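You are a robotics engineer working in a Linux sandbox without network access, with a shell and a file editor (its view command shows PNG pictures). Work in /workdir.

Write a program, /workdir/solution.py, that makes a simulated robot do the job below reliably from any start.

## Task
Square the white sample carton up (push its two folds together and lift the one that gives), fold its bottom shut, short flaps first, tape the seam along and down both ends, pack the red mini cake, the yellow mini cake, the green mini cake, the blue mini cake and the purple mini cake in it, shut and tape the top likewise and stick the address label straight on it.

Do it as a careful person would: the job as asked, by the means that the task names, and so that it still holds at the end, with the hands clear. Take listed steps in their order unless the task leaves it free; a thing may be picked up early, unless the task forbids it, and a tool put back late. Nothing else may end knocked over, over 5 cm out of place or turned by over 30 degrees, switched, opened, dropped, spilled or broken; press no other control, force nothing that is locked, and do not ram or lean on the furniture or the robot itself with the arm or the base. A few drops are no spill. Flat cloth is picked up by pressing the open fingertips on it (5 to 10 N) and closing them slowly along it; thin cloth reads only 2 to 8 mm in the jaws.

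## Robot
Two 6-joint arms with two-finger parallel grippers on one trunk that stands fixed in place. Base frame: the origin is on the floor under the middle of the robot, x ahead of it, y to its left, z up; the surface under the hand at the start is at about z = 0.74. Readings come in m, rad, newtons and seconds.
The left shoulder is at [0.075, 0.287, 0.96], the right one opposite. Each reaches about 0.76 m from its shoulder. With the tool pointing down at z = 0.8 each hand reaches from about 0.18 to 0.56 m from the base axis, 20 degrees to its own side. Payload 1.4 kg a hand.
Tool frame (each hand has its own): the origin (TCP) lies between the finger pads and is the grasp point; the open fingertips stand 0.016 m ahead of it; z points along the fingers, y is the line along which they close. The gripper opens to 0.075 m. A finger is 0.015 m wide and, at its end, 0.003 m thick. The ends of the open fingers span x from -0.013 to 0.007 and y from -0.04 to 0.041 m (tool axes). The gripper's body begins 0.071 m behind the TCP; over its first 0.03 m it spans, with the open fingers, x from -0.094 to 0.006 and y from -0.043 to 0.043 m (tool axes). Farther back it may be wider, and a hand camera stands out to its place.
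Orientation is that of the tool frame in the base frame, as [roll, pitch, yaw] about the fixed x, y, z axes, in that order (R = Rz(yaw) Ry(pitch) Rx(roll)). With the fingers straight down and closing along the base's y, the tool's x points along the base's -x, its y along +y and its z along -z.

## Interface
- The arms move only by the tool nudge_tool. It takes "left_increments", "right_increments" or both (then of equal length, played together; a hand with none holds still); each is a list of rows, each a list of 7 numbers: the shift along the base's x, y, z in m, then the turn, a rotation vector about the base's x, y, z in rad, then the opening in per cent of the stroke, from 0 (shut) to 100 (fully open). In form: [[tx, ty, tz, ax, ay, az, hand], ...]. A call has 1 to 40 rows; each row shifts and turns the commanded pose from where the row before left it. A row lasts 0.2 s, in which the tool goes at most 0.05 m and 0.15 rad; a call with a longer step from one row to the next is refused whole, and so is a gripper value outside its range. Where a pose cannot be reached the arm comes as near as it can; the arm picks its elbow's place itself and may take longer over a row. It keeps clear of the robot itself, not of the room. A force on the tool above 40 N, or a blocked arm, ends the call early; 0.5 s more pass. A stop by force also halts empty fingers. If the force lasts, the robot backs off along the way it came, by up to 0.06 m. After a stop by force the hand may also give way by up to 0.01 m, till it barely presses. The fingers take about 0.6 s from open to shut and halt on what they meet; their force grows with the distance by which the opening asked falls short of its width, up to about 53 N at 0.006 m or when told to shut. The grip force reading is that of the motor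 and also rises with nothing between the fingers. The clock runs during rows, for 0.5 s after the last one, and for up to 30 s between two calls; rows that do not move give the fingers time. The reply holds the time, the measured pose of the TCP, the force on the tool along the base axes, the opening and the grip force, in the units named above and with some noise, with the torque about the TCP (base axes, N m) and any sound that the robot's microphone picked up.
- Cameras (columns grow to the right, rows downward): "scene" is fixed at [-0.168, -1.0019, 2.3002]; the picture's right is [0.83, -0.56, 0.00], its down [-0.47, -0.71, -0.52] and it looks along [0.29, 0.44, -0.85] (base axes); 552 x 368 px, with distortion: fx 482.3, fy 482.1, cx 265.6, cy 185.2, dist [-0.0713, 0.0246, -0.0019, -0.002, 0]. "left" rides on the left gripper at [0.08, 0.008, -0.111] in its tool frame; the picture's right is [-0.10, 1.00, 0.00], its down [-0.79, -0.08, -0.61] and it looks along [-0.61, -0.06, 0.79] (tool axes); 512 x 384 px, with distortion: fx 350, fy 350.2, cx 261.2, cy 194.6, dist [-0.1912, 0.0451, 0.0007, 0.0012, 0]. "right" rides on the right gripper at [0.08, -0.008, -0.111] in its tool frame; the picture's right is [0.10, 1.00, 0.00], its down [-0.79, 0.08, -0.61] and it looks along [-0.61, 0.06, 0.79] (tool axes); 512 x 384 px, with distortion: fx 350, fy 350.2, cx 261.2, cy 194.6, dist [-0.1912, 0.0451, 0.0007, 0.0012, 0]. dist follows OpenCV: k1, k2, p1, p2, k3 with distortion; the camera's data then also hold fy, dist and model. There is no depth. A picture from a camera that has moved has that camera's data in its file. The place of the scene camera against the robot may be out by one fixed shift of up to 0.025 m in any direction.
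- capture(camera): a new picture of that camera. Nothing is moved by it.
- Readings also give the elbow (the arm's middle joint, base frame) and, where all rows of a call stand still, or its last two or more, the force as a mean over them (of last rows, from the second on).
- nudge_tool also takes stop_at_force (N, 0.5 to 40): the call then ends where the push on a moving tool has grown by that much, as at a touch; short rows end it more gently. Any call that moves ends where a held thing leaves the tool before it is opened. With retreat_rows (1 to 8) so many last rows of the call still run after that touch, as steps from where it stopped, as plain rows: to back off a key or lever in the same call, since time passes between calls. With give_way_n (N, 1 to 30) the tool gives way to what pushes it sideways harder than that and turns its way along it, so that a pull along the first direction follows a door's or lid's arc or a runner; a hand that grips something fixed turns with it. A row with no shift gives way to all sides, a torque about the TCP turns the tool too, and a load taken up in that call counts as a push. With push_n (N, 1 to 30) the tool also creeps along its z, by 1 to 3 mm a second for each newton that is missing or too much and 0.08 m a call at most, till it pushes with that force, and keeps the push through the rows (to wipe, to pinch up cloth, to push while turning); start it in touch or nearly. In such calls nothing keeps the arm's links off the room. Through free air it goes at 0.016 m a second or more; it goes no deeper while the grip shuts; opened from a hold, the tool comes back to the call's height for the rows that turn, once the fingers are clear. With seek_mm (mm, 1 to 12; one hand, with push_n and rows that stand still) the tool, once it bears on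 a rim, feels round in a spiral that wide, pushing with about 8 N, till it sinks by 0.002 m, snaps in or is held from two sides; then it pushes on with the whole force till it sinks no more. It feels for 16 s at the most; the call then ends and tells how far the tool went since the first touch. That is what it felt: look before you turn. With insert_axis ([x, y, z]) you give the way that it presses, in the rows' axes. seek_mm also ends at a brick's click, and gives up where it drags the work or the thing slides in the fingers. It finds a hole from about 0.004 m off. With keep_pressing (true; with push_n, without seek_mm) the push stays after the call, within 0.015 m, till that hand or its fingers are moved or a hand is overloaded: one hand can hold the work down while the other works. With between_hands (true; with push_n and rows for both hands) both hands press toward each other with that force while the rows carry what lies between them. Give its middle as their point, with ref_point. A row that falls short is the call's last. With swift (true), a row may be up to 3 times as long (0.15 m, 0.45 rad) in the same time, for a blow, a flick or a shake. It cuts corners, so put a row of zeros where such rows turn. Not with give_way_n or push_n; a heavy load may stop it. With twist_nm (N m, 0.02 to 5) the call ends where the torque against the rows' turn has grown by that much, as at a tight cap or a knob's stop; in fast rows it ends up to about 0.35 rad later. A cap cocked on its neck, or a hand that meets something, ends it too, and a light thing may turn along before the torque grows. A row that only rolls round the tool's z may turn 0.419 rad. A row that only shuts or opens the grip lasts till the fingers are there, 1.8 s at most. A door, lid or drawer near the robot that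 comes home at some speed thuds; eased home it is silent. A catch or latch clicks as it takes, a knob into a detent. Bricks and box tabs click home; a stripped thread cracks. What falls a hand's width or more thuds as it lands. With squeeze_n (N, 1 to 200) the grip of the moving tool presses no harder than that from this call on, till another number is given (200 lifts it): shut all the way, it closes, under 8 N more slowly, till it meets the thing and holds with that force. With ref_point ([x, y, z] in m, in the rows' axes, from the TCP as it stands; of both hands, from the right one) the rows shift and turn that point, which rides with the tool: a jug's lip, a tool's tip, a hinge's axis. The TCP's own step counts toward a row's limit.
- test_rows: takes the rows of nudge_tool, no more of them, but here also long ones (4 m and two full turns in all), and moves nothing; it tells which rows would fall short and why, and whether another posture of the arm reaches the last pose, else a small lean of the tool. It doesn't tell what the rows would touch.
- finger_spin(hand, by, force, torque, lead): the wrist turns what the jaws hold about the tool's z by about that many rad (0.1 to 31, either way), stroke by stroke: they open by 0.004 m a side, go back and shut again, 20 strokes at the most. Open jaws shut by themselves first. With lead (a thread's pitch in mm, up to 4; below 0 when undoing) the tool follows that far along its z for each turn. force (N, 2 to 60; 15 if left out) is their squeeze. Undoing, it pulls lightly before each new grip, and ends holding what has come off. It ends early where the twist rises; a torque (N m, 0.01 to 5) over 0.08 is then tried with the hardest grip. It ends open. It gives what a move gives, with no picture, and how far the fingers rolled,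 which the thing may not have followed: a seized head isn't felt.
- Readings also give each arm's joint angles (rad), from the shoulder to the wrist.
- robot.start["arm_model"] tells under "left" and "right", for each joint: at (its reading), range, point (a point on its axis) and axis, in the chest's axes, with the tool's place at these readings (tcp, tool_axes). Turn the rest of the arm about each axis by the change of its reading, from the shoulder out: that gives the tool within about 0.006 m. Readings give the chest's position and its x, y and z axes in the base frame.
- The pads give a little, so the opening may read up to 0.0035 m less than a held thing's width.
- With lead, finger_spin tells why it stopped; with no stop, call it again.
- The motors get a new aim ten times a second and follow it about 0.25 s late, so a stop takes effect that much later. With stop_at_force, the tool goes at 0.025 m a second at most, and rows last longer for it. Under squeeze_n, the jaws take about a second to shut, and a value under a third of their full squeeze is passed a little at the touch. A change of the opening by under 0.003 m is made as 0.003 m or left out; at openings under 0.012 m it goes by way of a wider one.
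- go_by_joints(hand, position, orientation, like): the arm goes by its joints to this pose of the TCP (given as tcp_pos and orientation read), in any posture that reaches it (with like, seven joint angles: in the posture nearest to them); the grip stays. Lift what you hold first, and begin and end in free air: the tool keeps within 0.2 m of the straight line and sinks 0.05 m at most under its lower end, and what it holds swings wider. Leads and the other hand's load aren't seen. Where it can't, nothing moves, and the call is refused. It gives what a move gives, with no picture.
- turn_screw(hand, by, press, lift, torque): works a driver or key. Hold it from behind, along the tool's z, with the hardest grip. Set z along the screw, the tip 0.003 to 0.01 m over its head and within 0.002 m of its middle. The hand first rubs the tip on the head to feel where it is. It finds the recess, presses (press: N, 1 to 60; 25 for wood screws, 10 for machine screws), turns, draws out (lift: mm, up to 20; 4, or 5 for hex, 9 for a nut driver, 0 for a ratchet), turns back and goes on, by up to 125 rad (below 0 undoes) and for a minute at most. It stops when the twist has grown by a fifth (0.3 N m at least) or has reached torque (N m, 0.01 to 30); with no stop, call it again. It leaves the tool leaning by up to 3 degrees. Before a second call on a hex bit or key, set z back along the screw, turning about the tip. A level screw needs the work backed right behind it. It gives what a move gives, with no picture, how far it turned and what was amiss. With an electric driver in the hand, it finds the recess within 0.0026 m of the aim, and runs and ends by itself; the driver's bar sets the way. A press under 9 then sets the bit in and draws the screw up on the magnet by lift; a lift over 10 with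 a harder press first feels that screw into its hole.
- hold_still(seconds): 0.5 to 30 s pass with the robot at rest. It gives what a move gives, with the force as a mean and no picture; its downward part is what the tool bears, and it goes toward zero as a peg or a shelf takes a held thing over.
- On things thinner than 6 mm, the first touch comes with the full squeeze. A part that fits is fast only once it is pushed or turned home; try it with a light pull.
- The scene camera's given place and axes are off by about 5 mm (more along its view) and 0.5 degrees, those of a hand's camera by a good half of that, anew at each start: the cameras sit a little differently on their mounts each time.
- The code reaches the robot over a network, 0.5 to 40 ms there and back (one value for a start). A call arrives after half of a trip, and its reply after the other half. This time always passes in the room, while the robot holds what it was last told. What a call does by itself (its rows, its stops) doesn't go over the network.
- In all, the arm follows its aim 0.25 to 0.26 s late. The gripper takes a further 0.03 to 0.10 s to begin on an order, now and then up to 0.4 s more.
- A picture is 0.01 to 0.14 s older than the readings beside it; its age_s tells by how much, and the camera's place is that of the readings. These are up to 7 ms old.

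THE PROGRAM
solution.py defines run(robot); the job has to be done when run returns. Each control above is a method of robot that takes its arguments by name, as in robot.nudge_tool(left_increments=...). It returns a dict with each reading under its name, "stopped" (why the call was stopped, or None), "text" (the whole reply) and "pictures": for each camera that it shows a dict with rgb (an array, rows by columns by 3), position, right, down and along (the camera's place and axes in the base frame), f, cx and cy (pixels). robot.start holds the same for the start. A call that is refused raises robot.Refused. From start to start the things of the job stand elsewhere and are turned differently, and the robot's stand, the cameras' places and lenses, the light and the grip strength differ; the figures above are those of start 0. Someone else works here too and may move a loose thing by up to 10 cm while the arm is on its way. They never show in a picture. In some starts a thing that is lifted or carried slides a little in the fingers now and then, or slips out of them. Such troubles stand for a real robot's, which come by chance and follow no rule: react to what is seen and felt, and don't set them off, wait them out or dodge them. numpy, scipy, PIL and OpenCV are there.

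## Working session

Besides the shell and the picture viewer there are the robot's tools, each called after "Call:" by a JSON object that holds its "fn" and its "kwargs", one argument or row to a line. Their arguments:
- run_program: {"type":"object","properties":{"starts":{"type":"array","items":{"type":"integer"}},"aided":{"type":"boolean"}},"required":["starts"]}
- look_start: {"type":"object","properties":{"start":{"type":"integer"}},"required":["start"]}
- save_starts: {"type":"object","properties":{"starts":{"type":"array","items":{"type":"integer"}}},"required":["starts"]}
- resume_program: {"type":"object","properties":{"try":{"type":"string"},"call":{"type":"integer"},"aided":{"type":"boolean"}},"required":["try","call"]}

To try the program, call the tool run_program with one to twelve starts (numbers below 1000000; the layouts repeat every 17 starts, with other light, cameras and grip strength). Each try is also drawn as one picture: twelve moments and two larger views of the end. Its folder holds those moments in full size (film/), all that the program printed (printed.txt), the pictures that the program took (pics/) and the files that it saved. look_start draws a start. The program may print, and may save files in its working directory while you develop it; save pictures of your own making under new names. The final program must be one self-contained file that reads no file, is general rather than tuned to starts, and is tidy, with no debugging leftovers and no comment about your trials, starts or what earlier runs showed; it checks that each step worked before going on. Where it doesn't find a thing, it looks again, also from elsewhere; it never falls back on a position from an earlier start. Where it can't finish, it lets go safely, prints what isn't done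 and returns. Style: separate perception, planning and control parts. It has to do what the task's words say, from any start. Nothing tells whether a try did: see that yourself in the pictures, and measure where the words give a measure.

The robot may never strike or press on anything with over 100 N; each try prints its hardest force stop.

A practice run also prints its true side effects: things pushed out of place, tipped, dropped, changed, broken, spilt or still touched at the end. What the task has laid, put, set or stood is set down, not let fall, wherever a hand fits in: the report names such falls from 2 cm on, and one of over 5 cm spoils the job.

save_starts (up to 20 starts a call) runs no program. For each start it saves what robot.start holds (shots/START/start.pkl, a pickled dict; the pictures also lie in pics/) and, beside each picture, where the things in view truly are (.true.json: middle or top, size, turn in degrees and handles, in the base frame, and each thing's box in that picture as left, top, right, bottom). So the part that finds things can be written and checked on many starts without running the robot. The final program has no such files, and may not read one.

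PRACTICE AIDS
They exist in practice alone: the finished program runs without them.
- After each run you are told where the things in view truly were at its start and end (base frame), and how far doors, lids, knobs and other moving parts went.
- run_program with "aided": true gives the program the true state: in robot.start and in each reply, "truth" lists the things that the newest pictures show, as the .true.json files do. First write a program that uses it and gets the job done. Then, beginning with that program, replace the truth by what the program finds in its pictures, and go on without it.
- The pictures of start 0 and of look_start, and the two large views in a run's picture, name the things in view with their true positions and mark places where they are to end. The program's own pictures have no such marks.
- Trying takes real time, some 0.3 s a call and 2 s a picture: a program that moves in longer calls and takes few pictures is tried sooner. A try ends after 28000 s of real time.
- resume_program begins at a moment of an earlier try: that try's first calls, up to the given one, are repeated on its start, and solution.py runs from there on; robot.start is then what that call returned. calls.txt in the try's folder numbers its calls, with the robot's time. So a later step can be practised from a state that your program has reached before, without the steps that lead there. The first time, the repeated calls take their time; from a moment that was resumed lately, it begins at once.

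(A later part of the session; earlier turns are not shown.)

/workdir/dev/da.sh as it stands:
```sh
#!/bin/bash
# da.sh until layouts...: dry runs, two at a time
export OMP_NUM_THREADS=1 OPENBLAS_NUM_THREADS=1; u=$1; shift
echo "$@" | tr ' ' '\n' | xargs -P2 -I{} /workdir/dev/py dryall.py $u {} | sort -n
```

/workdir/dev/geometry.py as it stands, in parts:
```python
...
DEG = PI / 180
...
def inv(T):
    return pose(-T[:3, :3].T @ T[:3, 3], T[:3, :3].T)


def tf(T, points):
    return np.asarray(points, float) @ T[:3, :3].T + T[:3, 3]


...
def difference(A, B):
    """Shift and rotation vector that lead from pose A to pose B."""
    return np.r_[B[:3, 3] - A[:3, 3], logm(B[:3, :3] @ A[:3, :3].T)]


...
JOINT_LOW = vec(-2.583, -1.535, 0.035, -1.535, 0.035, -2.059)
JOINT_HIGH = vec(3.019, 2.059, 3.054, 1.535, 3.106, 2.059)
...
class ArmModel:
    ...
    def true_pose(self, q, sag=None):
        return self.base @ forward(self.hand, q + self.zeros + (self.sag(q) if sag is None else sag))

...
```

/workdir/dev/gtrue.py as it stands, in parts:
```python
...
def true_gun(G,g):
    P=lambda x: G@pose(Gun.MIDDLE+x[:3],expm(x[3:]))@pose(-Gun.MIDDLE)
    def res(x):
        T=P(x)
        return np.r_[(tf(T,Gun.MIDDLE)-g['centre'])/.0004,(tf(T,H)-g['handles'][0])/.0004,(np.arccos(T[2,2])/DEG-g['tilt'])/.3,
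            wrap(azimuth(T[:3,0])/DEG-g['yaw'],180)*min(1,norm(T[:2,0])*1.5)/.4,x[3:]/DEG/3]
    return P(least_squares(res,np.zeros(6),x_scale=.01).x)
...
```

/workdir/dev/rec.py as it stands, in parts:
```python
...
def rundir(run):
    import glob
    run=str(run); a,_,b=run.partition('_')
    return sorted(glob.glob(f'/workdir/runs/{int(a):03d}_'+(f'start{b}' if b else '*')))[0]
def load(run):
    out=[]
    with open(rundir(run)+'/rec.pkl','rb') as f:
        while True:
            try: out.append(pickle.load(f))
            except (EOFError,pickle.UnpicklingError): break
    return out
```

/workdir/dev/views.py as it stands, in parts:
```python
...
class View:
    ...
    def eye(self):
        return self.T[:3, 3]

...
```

```bash
cd /workdir/dev; export OMP_NUM_THREADS=1 OPENBLAS_NUM_THREADS=1; cat drive.py; cat rec.py pv.py dbg.py gtrue.py; (time ./da.sh - 3) 2>&1 | tail
```

```text
"""dev driver: truth-backed finders, checkpoints, dry world"""
import glob, time, copy
import job as J
from job import *
from lab import Lab, log, pickle, os, sys, traceback
from lab2 import true_carton
np.set_printoptions(precision=3,suppress=True,linewidth=200)
import worker as W
def relabel(c,guess):
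    best=None
    for s in ((1,1,1),(1,-1,-1),(-1,1,-1),(-1,-1,1)):
        T=c.T@pose(R=np.diag(s).astype(float)); score=np.trace(T[:3,:3].T@guess.T[:3,:3])
        if best is None or score>best[0]: best=(score,Carton(T,{(e*s[2],a,d*s[a]):v for (e,a,d),v in c.flaps.items()},c.shear*s[2]))
    return best[1]
def truth_carton(truth):
    """frame with z toward the top end"""
    loc={'left':-EX,'right':EX,'front':EY,'back':-EY}
    shear=(90-truth.get('right wall',truth.get('left wall'))['now'])*DEG; best=None
    for sh in (shear,-shear):
        c=Carton(np.eye(4),None,sh); P=[];Q=[]
        for k,t in truth.items():
            w=k.split()
            if k=='carton': P.append(c.hinge(1,1,1)[:3,3]*vec(1,1,0)); Q.append(t['centre'])
            elif w[-1]=='flap':
                key=(1 if w[1]=='top' else -1,int(w[0] in('front','back')),int(loc[w[0]].sum())); P.append(c.hinge(*key)[:3,3]); Q.append(t['pivot']); c.flaps[key]=t['now']*DEG
            elif w[-1]=='wall': P.append(c.hinge(1,int(w[0]=='back'),int(loc[w[0]].sum()))[:3,3]*vec(1,1,0)); Q.append(t['centre'])
        P,Q=np.array(P),np.array(Q); R,e=Rotation.align_vectors(Q-Q.mean(0),P-P.mean(0)); R=R.as_matrix(); c.T=pose(Q.mean(0)-R@P.mean(0),R)
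        if best is None or e<best[0]: best=(e,c)
    return best[1],best[0]
def show(c):
    f=lambda e:' '.join('%d'%round(c.flaps[(e,)+k[1:]]/DEG) for k in (LEFT_FLAP,RIGHT_FLAP,NEAR_FLAP,FAR_FLAP))
    return 'at %s yaw %.1f z%s shear %.1f LRNF %s / %s'%(c.T[:3,3],azimuth(c.T[:3,0])/DEG,c.T[:3,2].round(2),c.shear/DEG,f(1),f(-1))
def err(t,x): return 'NONE' if x is None else '%.0f %.0f %.1f'%(*(x.middle-t.middle)[:2]*1000,difference(t.T,x.T)[5]/DEG*bool(x.TURN))
def cerr(t,c): return err(t,c)+' z%.0f sh%.1f fl '%((c.T-t.T)[2,3]*1000,(c.shear-t.shear)/DEG)+' '.join('%.0f'%((c.flaps[k]-t.flaps[k])/DEG) for k in SHORT_FLAPS+LONG_FLAPS)
NAMES=['survey','upend','bottom','turn',*COLOURS,'top','label']
def true_thing(lab,name,near):
    if name=='gun': t=lab.truth['red tape gun']; return Gun.lying_at(t['centre'],t['yaw']*DEG)
    if name=='feeder': t=lab.truth['address label']; return Feeder(pose(t['centre'],rz((t['yaw']+90)*DEG)))
    if name in COLOURS: return Cake(on_table(min(lab.cakes if lab.n>60 else lab.all_cakes.values(),key=lambda t:norm(t['centre']-near.middle))['centre']),name)
    fresh={k:t for k,t in lab.truth.items() if t['n']>lab.n-2 or lab.n<60}
    c,e=truth_carton({**{k:t for k,t in lab.truth.items() if 'wall' in k and not any('wall' in f for f in fresh)},**fresh})
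    for k,t in lab.truth.items():
        w=k.split()
        if w[-1]=='flap': c.flaps[(1 if w[1]=='top' else -1,int(w[0] in('front','back')),1 if w[0] in('right','front') else -1)]=t['now']*DEG
    return relabel(c,near)
class Stop(Exception): pass
class DevJob(Job):
    stage=0; troubles=0; limit=99
    def true(s,name,near):
        try: return true_thing(s.arms.robot,name,near)
        except Exception: return None
    def keep(s,kind,**k):
        a=s.arms; pickle.dump(dict(kind=kind,views=k.pop('views',None) or [e.view for e in s.seen],n=a.robot.n,arms=[a.spheres(h,a.where(h)) for h in SIDE],things=dict(s.things),**k),open('see_%03d_%s.pkl'%(a.robot.n,kind),'wb'))
    def survey(s):
        def cal(views):
            m=calibrate(views); s.views=views; log('MISFIT %.2f'%m[1]); return m
        W.calibrate=cal; super().survey(); true={k:s.true(k,s.things[k]) for k in SOUGHT}
        s.keep('things',views=s.__dict__.pop('views'),true={**s.things,**true})
        log('FOUND',*['%s %s [%s]'%(k,s.things[k].middle[:2].round(2),true[k] and err(true[k],s.things[k])) for k in SOUGHT])
    def see_carton(s,*g,**k):
        guesses=g or s.guesses or [s.carton]; before=dict(s.things); c=super().see_carton(*g,**k); t=s.true('carton',c)
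        log('SEE',s.arms.robot.n,sys._getframe(1).f_code.co_name,show(c),'off',err(guesses[0],c),'like %.2f'%likeness(c,s.seen),'ERR',t and cerr(t,c))
        for n in ('gun',*COLOURS):
            if s.things.get(n) is not before.get(n): log('MOVED',n,err(before[n],s.things[n]))
        s.keep('carton',expected=guesses[0],guesses=guesses,true=t or c)
        if not k: checkpoint(s)
        return c
    def still_there(s,name,hand,*a,**k):
        e=s.things[name]
        try: return super().still_there(name,hand,*a,**k)
        finally:
            x=s.things.get(name); t=s.true(name,x or e); log('THING',s.arms.robot.n,name,'off',err(e,x),'like %.2f'%likeness(x or e,s.seen),'ERR',t and err(t,x)); s.keep(name if name not in COLOURS else 'cake',expected=e,true=t or x)
    def sight_gun(s):
        g=None
        try: g=super().sight_gun(); return g
        finally:
            G=Gun(s.arms.where('right')@inv(TAPING_GRIP)); c=s.carton; t=s.true('carton',c); tg=dict(s.arms.robot.truth.get('red tape gun',{})); s.keep('sight',expected=G,true=t,gun=tg)
            from gtrue import true_gun
            N=g is not None and GunNose(s.arms.where('right')@inv(g))
            log('SIGHT',s.arms.robot.n,N and (inv(G.T)@N.T)[:3,3]*1000,N and 'like %.2f'%likeness(N,s.seen,.3),'true',tg and t and (inv(G.T)@c.T@inv(t.T)@true_gun(G.T,tg))[:3,3]*1000,'gap %.3f'%np.ptp(c.gap))
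    def hold_long_flaps(s):
        try: super().hold_long_flaps()
        finally: log('HOLD %.1f'%(1000*(s.arms.where('left')-s.arms.aimed('left'))[2,3]))
    def tape(s,grip):
        a=s.arms; old=a.track; out=[]
        def tr(legs,*x,**k):
            old(legs,*x,**k); st=legs[0]['right'][0]
            if norm(st.wrench[:3])>3: out.append('%d'%(1000*(tf(a.where('right'),st.at)-tf(st.T,st.at))@unit(st.wrench[:3])))
        a.track=tr
        try: super().tape(grip)
        finally: a.__dict__.pop('track',0); log('BEYOND',*out)
    def look_inside(s):
        ev=super().look_inside(); c=s.carton; x=find(c,ev,shown=.2); s.keep('inside',expected=c,true=c)
        log('INSIDE',s.arms.robot.n,err(c,x),'like %.2f'%likeness(x or c,ev,.2)); return ev
    def lift(s,hand,name,*a):
        if name=='gun': log('STAYS %.2f'%likeness(s.things[name],s.seen,.05)); s.keep('near',expected=s.things[name],true=s.things[name])
        log('LIFT',s.arms.robot.n,hand,name,'width %.4f'%s.arms.width(hand)); super().lift(hand,name,*a)
    def is_taped(s):
        if not s.carton.shut: return False
        a=taped_share(s.carton,s.seen,-.115,.115),taped_depth(s.carton,s.seen,-1); r=super().is_taped()
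        log('TAPE %.2f %.3f'%a,'%.3f'%taped_depth(s.carton,s.seen,1),r); s.keep('tape',expected=s.carton,true=s.carton); return r
    def recover(s):
        log('RECOVER',s.arms.robot.n)
        try: super().recover()
        except Exception: log(traceback.format_exc()); raise
    def attempt(s,step,tries=6):
        def f():
            try: step()
            except (Failure,s.arms.robot.Refused) as e:
                log('TROUBLE',s.arms.robot.n,e,'<',*[x.name+':%d'%x.lineno for x in traceback.extract_tb(e.__traceback__)[1:]]); s.arms.robot.capture(camera='scene'); s.troubles+=1
                if s.troubles>s.limit: raise Stop
                raise
        return super().attempt(f,tries)
def checkpoint(job):
    a=job.arms; lab=a.robot; d={k:v for k,v in a.__dict__.items() if k not in('robot','reading','track')}
    for f in glob.glob('ck_%03d_*'%lab.n): os.remove(f)
    pickle.dump(dict(arms=d,job={k:v for k,v in job.__dict__.items() if k not in('arms','things','seen','troubles','limit')},n=lab.n,truth=lab.truth,cakes=lab.cakes,all_cakes=lab.all_cakes,
        reading={k:v for k,v in a.reading.items() if k!='pictures'}),open('ck_%03d_%s.pkl'%(lab.n,(NAMES+['end'])[job.stage]),'wb'))
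def load_checkpoint(job,lab,f):
    d=pickle.load(open(f,'rb')); job.arms.__dict__.update(d["arms"]); job.arms.reading=d['reading']; job.things=job.arms.things; job.__dict__.update(d['job'])
    lab.n,lab.truth,lab.cakes,lab.all_cakes=d['n'],d['truth'],d['cakes'],d['all_cakes']
def run(robot,ck=None,until=None,limit=5):
    lab=Lab(robot); t0=time.time()
    if ck:
        class S: start=pickle.load(open(ck,'rb'))['reading']
        job=DevJob(S); job.arms.robot=lab; load_checkpoint(job,lab,ck); job.look(SIDE)
    else: job=DevJob(lab)
    job.limit=limit; steps=job.steps(); last=NAMES.index(until)+1 if until else len(steps)
    try:
        while job.stage<last and job.attempt(steps[job.stage][1]):
            log('DONE',lab.n,NAMES[job.stage],'t=%.0f real=%.0f cpu=%.0f'%(job.arms.reading['time'],time.time()-t0,time.process_time())); job.stage+=1; checkpoint(job)
        if job.stage==len(steps): job.attempt(job.return_gun,3); job.park(*SIDE)
        print('reached',(NAMES+['end'])[job.stage])
    except Exception as e:
        isinstance(e,Stop) or log(traceback.format_exc()); print('FAILED',lab.n,NAMES[min(job.stage,10)],repr(e))
import pickle, numpy as np, os
class Rec:
    """dev wrapper: records all calls"""
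    def __init__(s,robot):
        s.r=robot; s.start=robot.start; s.Refused=robot.Refused; s.n=0
        s.f=open('rec.pkl','wb'); s.dump('start',{},robot.start)
    def dump(s,name,kw,r):
        pickle.dump((s.n,name,kw,r),s.f); s.f.flush()
    def __getattr__(s,name):
        def f(**kw):
            s.n+=1
            r=getattr(s.r,name)(**kw); s.dump(name,kw,r); return r
        return f
def rundir(run):
    import glob
    run=str(run); a,_,b=run.partition('_')
    return sorted(glob.glob(f'/workdir/runs/{int(a):03d}_'+(f'start{b}' if b else '*')))[0]
def load(run):
    out=[]
    with open(rundir(run)+'/rec.pkl','rb') as f:
        while True:
            try: out.append(pickle.load(f))
            except (EOFError,pickle.UnpicklingError): break
    return out
"""perception evaluation helpers"""
from drive import *
import finders as F
def surveys(): return sorted(glob.glob('/workdir/runs/067*/see_052*'))+sorted(glob.glob('/workdir/runs/045*/see_052*'))
@functools.lru_cache(None)
def pal(start):
    d=pickle.load(open(sorted(glob.glob('/workdir/runs/*_start%d/see_0*_things.pkl'%start))[-1],'rb'))
    return {h:Palette([v for v in d['views'] if v.hand==h]) for h in SIDE},d['true']['bench']
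def sample(f):
    f=f if f[0]=='/' else sorted(glob.glob('/workdir/runs/'+f))[-1]
    d=pickle.load(open(f,'rb')); P,b=pal(int(f.split('_start')[1].split('/')[0])); A=dict(zip(SIDE,d.get('arms',(None,None))))
    d['ev']=[Evidence(v,P[v.hand],A[OTHER[v.hand]],(lambda p:np.abs(b.inside(p)-.25)<.25) if d['kind']=='carton' else None) for v in d['views'] if v.hand]; return d
def overlay(e,things,cols=((0,255,0),(0,0,255),(255,0,0)),sc=1.):
    im=e.view.rgb[...,::-1].copy(); im[e.known==0,0]=110; im=cv2.resize(im,None,fx=sc,fy=sc,interpolation=cv2.INTER_AREA if sc<1 else cv2.INTER_CUBIC)
    for t,c in zip(things,itertools.cycle(cols)):
        if t is None: continue
        for a,b in (e.view.project(Outline(t,e.view.eye).pieces)+.5)*sc-.5:
            if min(a.min(),b.min())>-300: cv2.line(im,tuple(((.8*a+.2*b)*16).astype(int).tolist()),tuple(((.2*a+.8*b)*16).astype(int).tolist()),c,1,cv2.LINE_AA,4)
    return im
def sheet(ims,cols):
    ims=list(ims)
    while len(ims)%cols: ims.append(ims[0]*0)
    cv2.imwrite('/workdir/tmp/m.png',np.vstack([np.hstack(ims[i:i+cols]) for i in range(0,len(ims),cols)]))
from dry import *
def ck(pattern):
    f=sorted(glob.glob('/workdir/runs/'+pattern))[-1]
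    d=Dry(pickle.load(open(f,'rb'))['reading']); job=Job(d); load_checkpoint(job,d,f); d.T=dict(job.arms.aim); return job
def att(T):
    z=T[:3,2]; a=azimuth(z); p=np.arcsin(-z[2]); R=(rz(a)@ry(p-PI/2)@FINGERS_DOWN).T@T[:3,:3]
    return tuple(round(x/DEG) for x in (a,p,azimuth(R[:,0])))
def why(arms,hand,T,opening=None,carton=None,skip=(),ends=2):
    m=arms.model[hand]; q=m.rough_joints(T); M=np.minimum(q-JOINT_LOW,JOINT_HIGH-q); M[2]=min(M[2],.6*(q[2]-ELBOW_STRAIGHT-.2))
    S=arms.shape(hand,opening)[ends:]; C,R=arm_balls(m,q,S); w=[]
    for name,t in arms.things.items():
        bl=(carton or t).blocks(skip) if name=='carton' else t.blocks()
        D=np.array([b.distance(C[0])-R for b in bl]); k,j=np.unravel_index(D.argmin(),D.shape); w.append((D.min(),'%s%d/b%d'%(name,k,j+ends)))
    w.append((Room(m,S,[Block(np.eye(4),(5,6),(5,6),(5,6))]).clearance(q)[0],'self'))
    return '%s %s J%d %.2f '%(tf(T,TIP),att(T),M.argmin()+1,M.min())+' '.join('%s %.0f'%(n,1000*d) for d,n in sorted(w)[:2])
"""gtrue.py RUN_S A B: roller in the true carton's frame: true | by the arm model ; carton pose"""
from drive import *
from rec import load, rundir
from scipy.optimize import least_squares
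H=vec(-.2352,.032,0)
def true_gun(G,g):
    P=lambda x: G@pose(Gun.MIDDLE+x[:3],expm(x[3:]))@pose(-Gun.MIDDLE)
    def res(x):
        T=P(x)
        return np.r_[(tf(T,Gun.MIDDLE)-g['centre'])/.0004,(tf(T,H)-g['handles'][0])/.0004,(np.arccos(T[2,2])/DEG-g['tilt'])/.3,
            wrap(azimuth(T[:3,0])/DEG-g['yaw'],180)*min(1,norm(T[:2,0])*1.5)/.4,x[3:]/DEG/3]
    return P(least_squares(res,np.zeros(6),x_scale=.01).x)
if __name__=='__main__':
    run,a,b=sys.argv[1],int(sys.argv[2]),int(sys.argv[3])
    d=pickle.load(open(sorted(glob.glob(rundir(run)+'/ck_*.pkl'))[-1],'rb')); m=d['arms']['model']['right']; m.load=(Gun.MASS,tf(inv(TAPING_GRIP),Gun.CENTRE)); tr={}
    sees=sorted((int(f.split('see_')[1].split('_')[0]),f) for f in glob.glob(rundir(run)+'/see_*.pkl')); est=pickle.load(open([f for n,f in sees if n<=a or n==sees[0][0]][-1],'rb'))['things']['carton']
    f=lambda v:' '.join('%4d'%round(1000*x) for x in v)
    for n,name,kw,r in load(run):
        now={t['name'].replace('white sample ','').replace('carton ',''):t for t in r.get('truth',[])}; tr.update(now)
        g=now.get('red tape gun')
        if not a<=n<=b or not g or name=='capture': continue
        c=relabel(truth_carton({**{k:t for k,t in tr.items() if k=='left wall' and not any(f in now for f in('left wall','right wall'))},**now})[0],Carton(pose(R=rz(-1))))
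        G=m.true_pose(np.delete(r['right_joint angles'],2))@inv(TAPING_GRIP); T=true_gun(G,g)
        print(n,'true',f((inv(c.T)@T)[:3,3]),'| believed',f((inv(est.T)@G)[:3,3]),'| gun err',f(c.T[:3,:3].T@(T-G)[:3,3]),'| carton err',f(c.T[:3,:3].T@(c.T-est.T)[:3,3]),'%.1f'%(difference(est.T,c.T)[5]/DEG),r.get('heard') or '')
3 gun [ 0.46 -0.62] 13 carton [ 0.37 -0.21] -87 981s bottom: slide the carton 0.08; take the tape gun 0.04 | yellow: pack the yellow cake 0.09 | top: take the tape gun 0.04

real	0m36.286s
user	0m35.942s
sys	0m0.337s
```

```bash
cd /workdir/dev; export OMP_NUM_THREADS=1 OPENBLAS_NUM_THREADS=1; grep "^SIGHT" /workdir/runs/088*/log.txt /workdir/runs/087*/log.txt | cut -c15-200; ./py glean.py 88_305 88_306 88_307 88_308 88_309 88_310 88_312 88_316 88_318 88_323
```

```text
088_start305/log.txt:SIGHT 289 [ 1.549 -0.011  7.856] like 0.93 true [-0.852 -1.802  5.782] gap 0.042
088_start305/log.txt:SIGHT 652 [-5.058 -0.011  3.219] like 0.89 true [-4.586 -0.294  0.308] gap 0.040
088_start306/log.txt:SIGHT 285 [-0.037 -0.056 -1.393] like 0.95 true [ 0.953  0.651 -0.235] gap 0.042
088_start306/log.txt:SIGHT 644 [ 6.134  0.001 -6.575] like 0.93 true [ 6.61  -3.785 -5.795] gap 0.044
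088_start307/log.txt:SIGHT 247 [-4.04 -0.    1.  ] like 0.99 true [-2.731 -3.45  -0.04 ] gap 0.044
088_start307/log.txt:SIGHT 695 [-6.039 -0.002 -3.043] like 0.94 true [-5.746 -5.061 -2.317] gap 0.046
088_start308/log.txt:SIGHT 238 [-5.069 -0.011  1.808] like 0.98 true [-4.734 -3.535  1.919] gap 0.046
088_start308/log.txt:SIGHT 607 [-6.091 -0.002  2.646] like 0.95 true [-3.326 -2.21   2.771] gap 0.044
088_start309/log.txt:SIGHT 248 [-6.269  0.044  5.463] like 0.95 true [-5.415 -0.145  2.992] gap 0.042
088_start309/log.txt:SIGHT 608 [-4.003 -0.004 -1.42 ] like 0.89 true [-4.698 -1.305 -0.806] gap 0.044
088_start310/log.txt:SIGHT 255 [-5.88  -0.087 -3.906] like 0.97 true [-3.755 -4.178 -2.811] gap 0.046
088_start310/log.txt:SIGHT 627 [-5.897  0.    -3.645] like 0.92 true [-4.135 -3.969 -1.406] gap 0.046
088_start311/log.txt:SIGHT 272 False False true [166.805 344.273  99.453] gap 0.042
088_start312/log.txt:SIGHT 251 [-6.008 -0.08   0.206] like 0.99 true [-3.863 -5.174  1.76 ] gap 0.046
088_start312/log.txt:SIGHT 613 [-6.037  0.008 -2.171] like 0.88 true [-5.097 -2.093 -2.04 ] gap 0.046
088_start316/log.txt:SIGHT 264 [-4.391  0.032  6.158] like 0.94 true [-6.653 -0.546  5.143] gap 0.042
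088_start316/log.txt:SIGHT 626 [-5.132 -0.008  2.012] like 0.87 true [-7.805 -3.312  0.194] gap 0.044
088_start318/log.txt:SIGHT 303 [  2.229   0.049 -10.49 ] like 0.93 true [ 1.698 -1.15  -8.295] gap 0.042
088_start318/log.txt:SIGHT 386 [ -0.257   0.257 -12.361] like 0.92 true [  2.223   0.156 -14.507] gap 0.036
088_start318/log.txt:SIGHT 822 [-4.207  0.035 -1.035] like 0.85 true [-2.829 -2.431  2.189] gap 0.050
088_start323/log.txt:SIGHT 246 [ 1.909 -0.055 -9.045] like 0.91 true [ -1.578   4.615 -12.509] gap 0.038
088_start323/log.txt:SIGHT 595 [-4.066  0.016  0.135] like 0.89 true [-5.079 -5.128  1.066] gap 0.050
087_start289/log.txt:SIGHT 319 False False true [ 1.771  0.405 -3.255] gap 0.036
087_start289/log.txt:SIGHT 353 False False true [-1.8   -4.841  0.414] gap 0.038
087_start289/log.txt:SIGHT 388 False False true [ 2.102  4.088 -2.43 ] gap 0.038
087_start289/log.txt:SIGHT 424 False False true [ 1.747 -3.293 -1.58 ] gap 0.038
087_start289/log.txt:SIGHT 458 False False true [  1.148   0.862 -15.644] gap 0.038
087_start292/log.txt:SIGHT 251 [-2.599 -0.088  9.112] like 0.93 true [-3.073 -2.214  5.48 ] gap 0.042
087_start292/log.txt:SIGHT 615 [-2.411  0.025  2.608] like 0.86 true [-3.719 -0.02   4.249] gap 0.042
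087_start293/log.txt:SIGHT 256 [-1.959  0.003 -2.378] like 0.94 true [-1.968 -5.628 -0.436] gap 0.044
087_start295/log.txt:SIGHT 249 False False true [-4.314 -3.397  0.013] gap 0.044
087_start295/log.txt:SIGHT 285 [-8.006 -0.27   0.021] like 0.91 true [-6.708 -3.62  -2.256] gap 0.044
087_start296/log.txt:SIGHT 236 [-3.565 -0.073  9.068] like 0.96 true [-3.376 -1.983  5.128] gap 0.042
087_start296/log.txt:SIGHT 633 [-7.292  0.001  3.09 ] like 0.94 true [-6.633  1.123  2.993] gap 0.042
087_start297/log.txt:SIGHT 265 False False true [-3.817 -0.992  0.067] gap 0.042
087_start297/log.txt:SIGHT 299 False False true [-5.461 -1.149  1.936] gap 0.044
087_start297/log.txt:SIGHT 334 [-5.22   0.038  4.882] like 0.97 true [-2.461 -1.041  2.235] gap 0.044
087_start297/log.txt:SIGHT 692 [-3.345  0.008  3.558] like 0.90 true [-2.204  0.891  1.135] gap 0.048
087_start298/log.txt:SIGHT 250 False False true [-2.445  1.658  9.539] gap 0.040
087_start298/log.txt:SIGHT 286 [-5.5   -0.073  8.474] like 0.91 true [-2.844  0.327  8.168] gap 0.042
087_start298/log.txt:SIGHT 626 [-6.004 -0.002  0.369] like 0.87 true [-3.837 -0.55   3.39 ] gap 0.042
087_start300/log.txt:SIGHT 274 False False true [-1.872 -2.348  5.06 ] gap 0.044
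087_start300/log.txt:SIGHT 311 [-4.422  0.018  7.483] like 0.97 true [-2.72  -2.363  3.584] gap 0.046
087_start300/log.txt:SIGHT 669 [-1.956 -0.003 -2.605] like 0.90 true [-2.347 -2.279 -1.127] gap 0.046
087_start302/log.txt:SIGHT 263 [-5.083  0.003  1.467] like 0.95 true [-4.567 -6.016  0.982] gap 0.046
087_start302/log.txt:SIGHT 661 [-2.164 -0.01  -0.237] like 0.82 true [-2.876 -3.637  2.244] gap 0.046
087_start304/log.txt:SIGHT 252 [-5.182 -0.005  3.799] like 0.98 true [-5.639 -2.624  2.824] gap 0.042
087_start304/log.txt:SIGHT 589 [1.818 0.002 3.269] like 0.85 true [ 1.656 -3.723  1.393] gap 0.042
88_305	297	2/-3/1*	0/-3/1*	-1/-2/3*	5/-3/4*	1/-3/5*	2/-3/6*	3/-3/5*	2/-3/3*	-2/2/-2*	1/2/0*	3/1/-2*
88_305	657	3/-2/4*	2/-2/3*	3/-0/6*	7/-1/8*	2/-1/8*	3/-1/7*	5/-1/8*	4/-1/7*	3/0/1*	4/1/1*	5/1/0*
88_306	291	-3/1/-1*	-7/1/-3*	-5/1/3*	0/1/3*	-4/1/4*	-4/1/4*	-2/1/4*	-1/-0/3*	-3/-1/-2*	-2/-1/-1	-1/-0/-2*
88_306	652	2/-1/-8*	-2/-1/-10*	0/-1/-5*	2/-1/-4*	-2/-1/-4*	-2/-1/-2*	0/-1/-3*	1/-2/-4*	-2/0/-6*	-2/1/-7	0/1/-5
88_307	253	0/0/2*	-1/0/3*	-1/-0/4*	4/-0/4*	0/-0/6*	0/-0/6*	2/-0/7*	1/0/5*	0/0/-2*	1/-0/-1	2/-0/-2
88_307	703	-2/-1/6*	-2/-1/4*	-2/-0/7*	2/-1/7*	-1/-1/9*	-2/-1/9*	-1/-1/8*	-2/-1/6*	-4/1/-5*	-4/0/-4	-4/0/-4
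88_308	246	-1/-1/1*	1/-1/3*	1/-1/6	4/-1/7*	0/-1/8*	0/-1/7*	1/-1/8*	3/-1/7*	0/1/1*	2/1/0*	3/0/1
88_308	612	-1/-2/3*	-1/-2/3*	1/-1/6*	2/-1/7*	-3/-1/8*	-1/-1/8*	-1/-1/9*	-3/-1/7*	-3/1/1*	-1/1/0*	0/1/0*
88_309	256	2/-2/2*	2/-2/3*	4/-2/7*	7/-2/7*	3/-2/8*	4/-2/8*	3/-2/9*	3/-2/8*	3/2/2*	6/2/2*	7/1/3*
88_309	613	-4/0/2*	-3/0/3*	-1/0/6*	2/0/7*	-3/0/8*	-2/-0/9*	-2/0/9*	-2/-0/8*	-1/1/3*	-1/1/1*	1/1/1*
88_310	262	1/-0/4*	0/0/3*	1/0/7*	1/-0/9*	-2/0/10*	-2/0/10*	-1/0/10*	-1/0/8*	-1/0/3*	2/0/2*	2/1/1*
88_310	635	-3/-0/2*	-4/0/2*	-1/0/7*	-1/-0/7*	-5/0/7*	-2/0/8*	-3/0/8*	-3/-0/6*	-4/-0/1*	2/-0/1*	3/-0/1*
88_312	259	2/-1/2*	-1/-1/3*	-1/-0/4*	3/-1/7*	1/-1/7*	0/-1/8*	3/-1/8*	3/-1/7*	2/0/1*	1/-0/1*	2/-1/0
88_312	620	-2/-1/4*	-2/-1/4*	-2/0/7*	0/-0/8*	-4/-0/9*	-1/-0/10*	-1/0/9*	-1/-0/7*	-2/0/2*	1/1/2*	1/0/1
88_316	270	1/-3/6*	4/-3/5*	3/-3/7*	6/-3/10*	2/-3/10*	3/-3/11*	6/-3/11*	4/-2/9*	5/2/3*	8/2/2*	7/2/3*
88_316	633	0/-2/6*	5/-2/7*	2/-1/9*	5/-2/10*	2/-2/11*	3/-2/12*	4/-2/12*	3/-2/10*	1/0/4*	6/1/3*	5/0/2*
88_318	309	-23/3/1	-21/3/1	-25/4/4	-16/4/4	-20/4/6	-18/4/7	-13/3/7	-13/3/7*	-22/-3/0	-19/-3/-1	-18/-4/-1
88_318	394	-7/0/-1*	-13/-0/-1*	-12/1/3*	-6/0/3*	-12/0/4*	-14/1/5*	-12/1/6*	-9/0/4*	-15/1/0	-14/0/-2*	-12/0/-2*
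88_318	830	-3/-2/1*	-3/-2/0*	-1/-1/5*	2/-2/5*	-5/-2/7*	-3/-2/8*	-2/-2/8*	-2/-2/5*	-5/1/0*	-7/1/1*	-6/1/0
88_323	254	-2/0/2*	-5/-0/2	-6/1/5*	-1/1/6*	-5/1/6*	2/0/7*	2/-0/7*	2/0/5*	-2/-1/1*	0/-1/0*	2/-1/-1
88_323	603	-1/-1/3*	-2/-1/3*	-4/-0/7*	2/-1/6*	-2/-1/7*	-1/-1/8*	0/-1/8*	-1/-1/5*	-5/0/1*	-1/0/0	1/-0/0*
```

```bash
cd /workdir/dev; export OMP_NUM_THREADS=1 OPENBLAS_NUM_THREADS=1; ./py gtrue.py 88_318 296 318; ./py gtrue.py 88_318 380 402; grep -n "^SEE\|^THING\|^LIFT" /workdir/runs/088_start318/log.txt | awk '$2>270 && $2<440' | cut -c1-250
```

```text
296 true  446 -191 -107 | believed  441 -181 -114 | gun err    4  -11    7 | carton err   -1   -2    0 0.1 
297 true  446 -191 -107 | believed  444 -181 -112 | gun err    2  -11    4 | carton err   -1   -2    0 0.1 
298 true  445 -190 -107 | believed  446 -183 -114 | gun err   -2   -8    6 | carton err   -1   -2    0 0.1 
299 true  438 -189  -66 | believed  439 -179  -70 | gun err   -2  -11    4 | carton err   -1   -2    0 0.1 
300 true  180   24  131 | believed  182   16  132 | gun err   -3    6   -2 | carton err   -1   -2    0 0.1 
301 true  180   24  129 | believed  181   15  129 | gun err   -3    7   -1 | carton err   -1   -2    0 0.1 
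302 true  180   24  129 | believed  181   15  129 | gun err   -3    7   -1 | carton err   -1   -2    0 0.1 
304 true  180   24  129 | believed  181   15  129 | gun err   -3    7   -1 | carton err   -1   -2    0 0.1 
305 true  180   24  129 | believed  181   15  129 | gun err   -3    7   -1 | carton err   -1   -2    0 0.1 
306 true  180   24  129 | believed  181   15  129 | gun err   -3    7   -1 | carton err   -1   -2    0 0.1 
307 true  180   23  129 | believed  181   15  129 | gun err   -3    7   -1 | carton err   -1   -2    0 0.1 
308 true  168  -15   26 | believed  171   -6   21 | gun err   -4  -10    4 | carton err   -1   -2    0 0.1 
309 true  168  -15   26 | believed  171   -6   21 | gun err   -4  -10    4 | carton err   -1   -2    0 0.1 
310 true  152  -21   22 | believed  154  -10   19 | gun err   -3  -12    3 | carton err   -1   -2    0 0.1 
311 true  141  -22    4 | believed  141  -13    1 | gun err   -2  -11    3 | carton err   -1   -2    0 0.1 
312 true  134  -23   10 | believed  130  -12    8 | gun err    3  -12    1 | carton err   -2   -2    0 0.0 
313 true  134  -21   28 | believed  129  -10   26 | gun err    4  -12    1 | carton err   -2   -1    0 -0.1 
314 true  135  -21   48 | believed  129  -10   48 | gun err    4  -12    0 | carton err   -2   -1    0 -0.1 
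315 true  134  -16   53 | believed  132   -7   50 | gun err    0  -10    3 | carton err   -2   -1    0 -0.1 
316 true  138  -19   74 | believed  135  -10   71 | gun err    1  -11    2 | carton err   -2   -1    0 -0.1 
317 true  113  -21   76 | believed  111  -12   73 | gun err    0  -10    3 | carton err   -2   -1    0 -0.1 
318 true  111  -21   73 | believed  109  -12   69 | gun err    1  -11    3 | carton err   -2   -1    0 -0.1 
380 true  432 -195 -107 | believed  426 -199 -115 | gun err    1   -9    8 | carton err   -1   -4    0 -1.1 
381 true  431 -196 -107 | believed  429 -201 -114 | gun err   -3   -8    6 | carton err   -1   -4    0 -1.1 
382 true  425 -194  -64 | believed  424 -197  -70 | gun err   -4   -8    5 | carton err   -1   -4    0 -1.1 
383 true  183   38  133 | believed  184   22  134 | gun err   -1    9   -1 | carton err   -1   -4    0 -1.1 
384 true  183   37  131 | believed  184   22  131 | gun err   -1    7    0 | carton err   -1   -4    0 -1.1 
385 true  183   37  131 | believed  184   22  131 | gun err   -1    7    0 | carton err   -1   -4    0 -1.1 
387 true  183   37  132 | believed  184   22  131 | gun err   -1    7    0 | carton err   -1   -4    0 -1.1 
388 true  183   37  132 | believed  184   22  131 | gun err   -1    7    0 | carton err   -1   -4    0 -1.1 
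389 true  183   37  132 | believed  184   22  131 | gun err   -1    7    0 | carton err   -1   -4    0 -1.1 
390 true  183   37  132 | believed  184   22  131 | gun err   -1    7    0 | carton err   -1   -4    0 -1.1 
391 true  183   37  132 | believed  184   22  131 | gun err   -1    7    0 | carton err   -1   -4    0 -1.1 
392 true  183   36  132 | believed  184   22  131 | gun err   -1    7    0 | carton err   -1   -4    0 -1.1 
393 true  162  -10   13 | believed  165  -14   11 | gun err   -3   -3    1 | carton err   -1   -3    0 -1.2 
394 true  162  -10   13 | believed  165  -14   10 | gun err   -3   -3    2 | carton err   -1   -3    0 -1.3 
395 true  151   -9   22 | believed  154  -12   19 | gun err   -4   -3    3 | carton err   -1   -3    0 -1.3 
396 true  137   -6   16 | believed  140   -9   13 | gun err   -4   -3    2 | carton err   -1   -3    0 -1.3 
397 true  135   -7    5 | believed  131   -9    5 | gun err    3   -5   -1 | carton err   -1   -3    0 -1.3 rip
398 true  134  -13   22 | believed  130  -13   23 | gun err    3   -6   -1 | carton err   -1   -3    0 -1.3 rip
399 true  135  -11   42 | believed  129  -13   43 | gun err    5   -4   -1 | carton err   -1   -3    0 -1.3 rip
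400 true  134  -12   42 | believed  135  -15   41 | gun err   -2   -3    1 | carton err   -1   -3    0 -1.3 
401 true  132   -7   71 | believed  132  -11   69 | gun err   -1   -2    1 | carton err   -1   -3    0 -1.3 
402 true  109  -10   74 | believed  109  -13   71 | gun err   -1   -3    3 | carton err   -1   -3    0 -1.3 
25:SEE 276 fold_alone at [ 0.438 -0.219  0.877] yaw -61.3 z[0. 0. 1.] shear 1.3 LRNF 91 92 52 46 / 0 0 0 0 off 6 1 -1.9 like 0.89 ERR 1 1 0.4 z0 sh0.6 fl 3 3 0 0
26:SEE 287 slide_to at [ 0.441 -0.225  0.877] yaw -54.5 z[0. 0. 1.] shear 1.3 LRNF 104 104 54 46 / 0 0 0 0 off 1 -5 -1.5 like 0.88 ERR 2 -0 -0.0 z0 sh0.6 fl 16 15 2 -0
27:THING 290 gun off 1 2 0.0 like 0.92 ERR 8 4 1.0
29:LIFT 298 right gun width 0.0218
36:SEE 355 tape at [ 0.441 -0.228  0.877] yaw -51.5 z[0. 0. 1.] shear 1.3 LRNF 92 90 52 54 / 0 0 0 0 off 0 -3 3.1 like 0.91 ERR 4 2 1.5 z0 sh2.3 fl 4 1 -1 1
40:SEE 370 recover at [ 0.441 -0.229  0.877] yaw -51.9 z[0. 0. 1.] shear 0.0 LRNF 92 90 52 54 / 0 0 0 0 off 0 -1 -0.4 like 0.88 ERR 4 1 1.1 z0 sh1.0 fl 4 1 -1 1
41:THING 373 gun off -2 5 0.0 like 0.93 ERR 8 4 0.0
43:LIFT 381 right gun width 0.0218
72:SEE 438 tape at [ 0.441 -0.229  0.877] yaw -51.5 z[0. 0. 1.] shear 0.0 LRNF 90 90 90 90 / 0 0 0 0 off 0 -0 0.4 like 0.78 ERR 4 2 1.5 z0 sh0.8 fl 0 -0 -0 -0
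```

```bash
cd /workdir/dev; export OMP_NUM_THREADS=1 OPENBLAS_NUM_THREADS=1; cat > /tmp/a1.py <<'E'
from drive import *
from rec import load, rundir
from gtrue import true_gun
print(JOINT_LOW,JOINT_HIGH)
for run,calls in (('88_318',(299,300,302,308,312,382,385,393,397,821,829)),('88_323',(245,253,257,594)),('88_305',(288,296,651)),('88_306',(284,290)),('88_307',(246,252)),('88_316',(263,269))):
    d=pickle.load(open(sorted(glob.glob(rundir(run)+'/ck_*.pkl'))[-1],'rb')); m=d['arms']['model']['right']; m.load=(Gun.MASS,tf(inv(TAPING_GRIP),Gun.CENTRE))
    for n,name,kw,r in load(run):
        if n in calls and name!='capture':
            g=[t for t in r['truth'] if t['name']=='red tape gun']
            q=np.delete(r['right_joint angles'],2); G=m.true_pose(q)@inv(TAPING_GRIP)
            if g:
                D=difference(np.eye(4),inv(G)@true_gun(G,g[0])); 
                print(run,n,q,'F',np.round(r['right_contact_force']),'M',np.round(r['right_torque'],2),'err',(D[:3]*1000).round(),(D[3:]/DEG).round(1),'tilt',g[0]['tilt'],'%.1f'%(np.arccos(G[2,2])/DEG),'w %.4f'%r['right_grip_width'])
E
./py /tmp/a1.py; sed -n 1,140p geometry.py | grep -n "class ArmModel" ; grep -n "class ArmModel" -A60 geometry.py views.py | cut -d- -f3- | head -90
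```

```text
[-2.583 -1.535  0.035 -1.535  0.035 -2.059] [3.019 2.059 3.054 1.535 3.106 2.059]
88_318 299 [-1.07   1.223  0.661  1.346  1.396  1.613] F [-4.  6. -5.] M [-0.21  0.23  0.02] err [-11.  -0.   4.] [ 0.3  0.1 -1.3] tilt 2 1.7 w 0.0218
88_318 300 [-0.504  0.86   0.41   0.677  0.414 -0.068] F [ 7. -4. -1.] M [0.08 0.08 0.11] err [ 3. -3. -6.] [-0.3 -0.5 -1.7] tilt 95 95.2 w 0.0218
88_318 302 [-0.504  0.862  0.417  0.677  0.415 -0.068] F [ 4. -2. -2.] M [0.08 0.08 0.04] err [ 2. -2. -6.] [-0.4 -0.3 -1.3] tilt 95 95.0 w 0.0218
88_318 308 [-0.489  0.757  0.925  0.553  0.463 -0.267] F [-5.  5. -5.] M [-0.07 -0.1  -0.03] err [-2. -5. 11.] [-0.5  0.1 -1.1] tilt 88 87.8 w 0.0218
88_318 312 [-0.487  0.712  1.114  0.45   0.429 -0.171] F [ 8. -9. -4.] M [-0.75 -0.51  0.17] err [-2.  2. 13.] [ 0.8 -0.  -0.3] tilt 87 87.4 w 0.0218
88_318 382 [-1.072  1.176  0.754  1.295  1.395  1.616] F [-0. -1. -6.] M [-0.17  0.23 -0.03] err [-9.  1.  5.] [ 0.6 -0.4 -0.8] tilt 2 1.4 w 0.0218
88_318 385 [-0.497  0.789  0.606  0.429  0.363 -0.009] F [ 0. -1. -2.] M [0.06 0.07 0.09] err [ 2. -0. -7.] [-0.6  2.2 -0.5] tilt 101 98.5 w 0.0218
88_318 393 [-0.473  0.71   1.011  0.545  0.454 -0.363] F [ 7. -5. -2.] M [ 0.04  0.05 -0.01] err [-0. -4.  3.] [-0.1  2.4 -1.1] tilt 90 87.7 w 0.0218
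88_318 397 [-0.473  0.756  1.042  0.485  0.403 -0.213] F [11. -9. -3.] M [-0.73 -0.58  0.04] err [0. 3. 5.] [ 0.5  2.2 -0.1] tilt 90 88.3 w 0.0218
88_318 821 [-0.499  0.716  0.925  0.478  0.454 -0.159] F [-1.  1. -4.] M [ 0.03 -0.03  0.01] err [-3. -3.  8.] [-0.8  0.2 -1. ] tilt 91 90.5 w 0.0218
88_318 829 [-0.52   0.792  1.354 -0.065  0.428 -0.042] F [ 2. -1. -2.] M [ 0.03  0.12 -0.04] err [-3. -4.  8.] [-0.5  0.1 -0.7] tilt 92 91.6 w 0.0218
88_323 245 [-0.513  0.836  0.457  0.646  0.41  -0.04 ] F [-5.  3. -6.] M [-0.03  0.03  0.  ] err [ -1.   6. -12.] [ 1.9  3.7 -1.2] tilt 98 95.0 w 0.0219
88_323 253 [-0.476  0.672  1.049  0.51   0.485 -0.309] F [ 4. -3. -3.] M [0.08 0.06 0.02] err [-5. -1. -4.] [-1.5  3.8 -0.6] tilt 91 86.9 w 0.0219
88_323 257 [-0.476  0.723  1.073  0.463  0.431 -0.145] F [ 8. -6. -3.] M [-0.67 -0.5   0.01] err [-4.  5. -3.] [0.1 3.3 0.4] tilt 90 87.1 w 0.0219
88_323 594 [-0.518  0.663  1.     0.447  0.435 -0.143] F [-2.  1. -3.] M [ 0.01 -0.03  0.  ] err [-6. -3.  4.] [ 0.9  0.7 -1. ] tilt 91 90.7 w 0.0219
88_305 288 [-0.511  0.757  0.569  0.567  0.407  0.052] F [-6.  2. -6.] M [ 0.04 -0.05  0.06] err [ 0. -3.  3.] [-0.7  0.9 -0.5] tilt 95 93.8 w 0.0218
88_305 296 [-0.532  0.766  1.026  0.209  0.325  0.063] F [-0.  1. -2.] M [ 0.    0.03 -0.07] err [-0. -4.  1.] [ 1.   1.1 -0.2] tilt 93 92.3 w 0.0218
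88_305 651 [-0.524  0.766  0.801  0.517  0.344 -0.089] F [-2. -0. -2.] M [0.02 0.03 0.04] err [-4. -3. -3.] [ 0.9  0.8 -0. ] tilt 91 90.5 w 0.0218
88_306 284 [-0.497  0.784  0.55   0.63   0.412 -0.075] F [-4.  2. -5.] M [0.06 0.02 0.08] err [1. 2. 0.] [-0.1  0.2 -0.6] tilt 95 94.8 w 0.0218
88_306 290 [-0.468  0.614  1.19   0.34   0.487 -0.253] F [-6.  4. -7.] M [ 0.01 -0.1  -0.05] err [-2. -1.  5.] [-1.   0.3 -0.5] tilt 90 89.3 w 0.0218
88_307 246 [-0.489  0.735  0.6    0.553  0.463  0.026] F [-2.  0. -3.] M [0.04 0.02 0.03] err [-2. -3.  3.] [ 1.1  0.2 -0.5] tilt 94 94.2 w 0.0217
88_307 252 [-0.504  0.801  0.951  0.36   0.387 -0.049] F [ 6. -4. -1.] M [ 0.04  0.06 -0.06] err [-1. -5.  2.] [ 0.1 -0.  -1. ] tilt 90 90.2 w 0.0217
88_316 263 [-0.55   0.785  0.459  0.682  0.347 -0.073] F [ 3. -2. -1.] M [0.01 0.   0.06] err [-6. -0. -2.] [-0.4  1.2 -0.5] tilt 94 92.5 w 0.0218
88_316 269 [-0.567  0.66   1.23   0.047  0.339  0.033] F [ 7. -6. -2.] M [ 0.02  0.14 -0.08] err [-5. -3. -5.] [-0.2  1.1 -0.7] tilt 93 92.0 w 0.0218
geometry.py:204:class ArmModel:
    """How the true arm differs from its readings: joint zeros, base, camera mount and sag."""
    SPREAD = np.r_[vec(0.4, 0.7, 0.7, 2.5, 2, 2) * DEG, [0.012] * 3, vec(1, 1.5, 0.7) * DEG, [0.003] * 3, [0.3 * DEG] * 3]
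    FLEX = vec(0, 0.05, 0.02, 0.5, 0.8, 0.5) * DEG
    PLAY = vec(0, 0, 0, 0.13, 0.07, 0) * DEG

    def __init__(self, hand, errors=None):
        self.hand = hand
        self.errors = np.zeros(18) if errors is None else errors
        self.zeros = self.errors[:6]
        self.base = shifted(turned(np.eye(4), expm(self.errors[9:12]), arm_base(hand)), self.errors[6:9])
        self.mount = pose(self.errors[12:15], expm(self.errors[15:]))
        self.load = (0.0, vec(0, 0, 0))

    def sag(self, q):
        T, places, axes = chain(self.hand, q)
        centres = np.array([(places[1] + places[2]) / 2, (places[2] + places[3]) / 2, (places[3] + places[4]) / 2,
                            tf(T, (-0.044, 0, -0.17)), tf(T, (-0.035, 0, -0.11)), tf(T, self.load[1])])
        weights = 9.81 * vec(1.3, 0.9, 0.4, 0.35, 0.65, self.load[0])
        torque = np.zeros(6)
        for j in range(1, 6):
            lever = weights[j - 1:] @ (centres[j - 1:] - places[j])
            torque[j] = lever[0] * axes[j, 1] - lever[1] * axes[j, 0]
        return self.FLEX * torque + self.PLAY * np.tanh(torque / 0.03)

    def true_pose(self, q, sag=None):
        return self.base @ forward(self.hand, q + self.zeros + (self.sag(q) if sag is None else sag))

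    def joints_for(self, T):
        """The joint readings at which the tool truly is at T."""
        q = self.rough_joints(T)
        return q - self.sag(q)

    def rough_joints(self, poses):
        return inverse(self.hand, inv(self.base) @ poses) - self.zeros

    def margin(self, poses):
        return joint_margin(self.rough_joints(poses))
```

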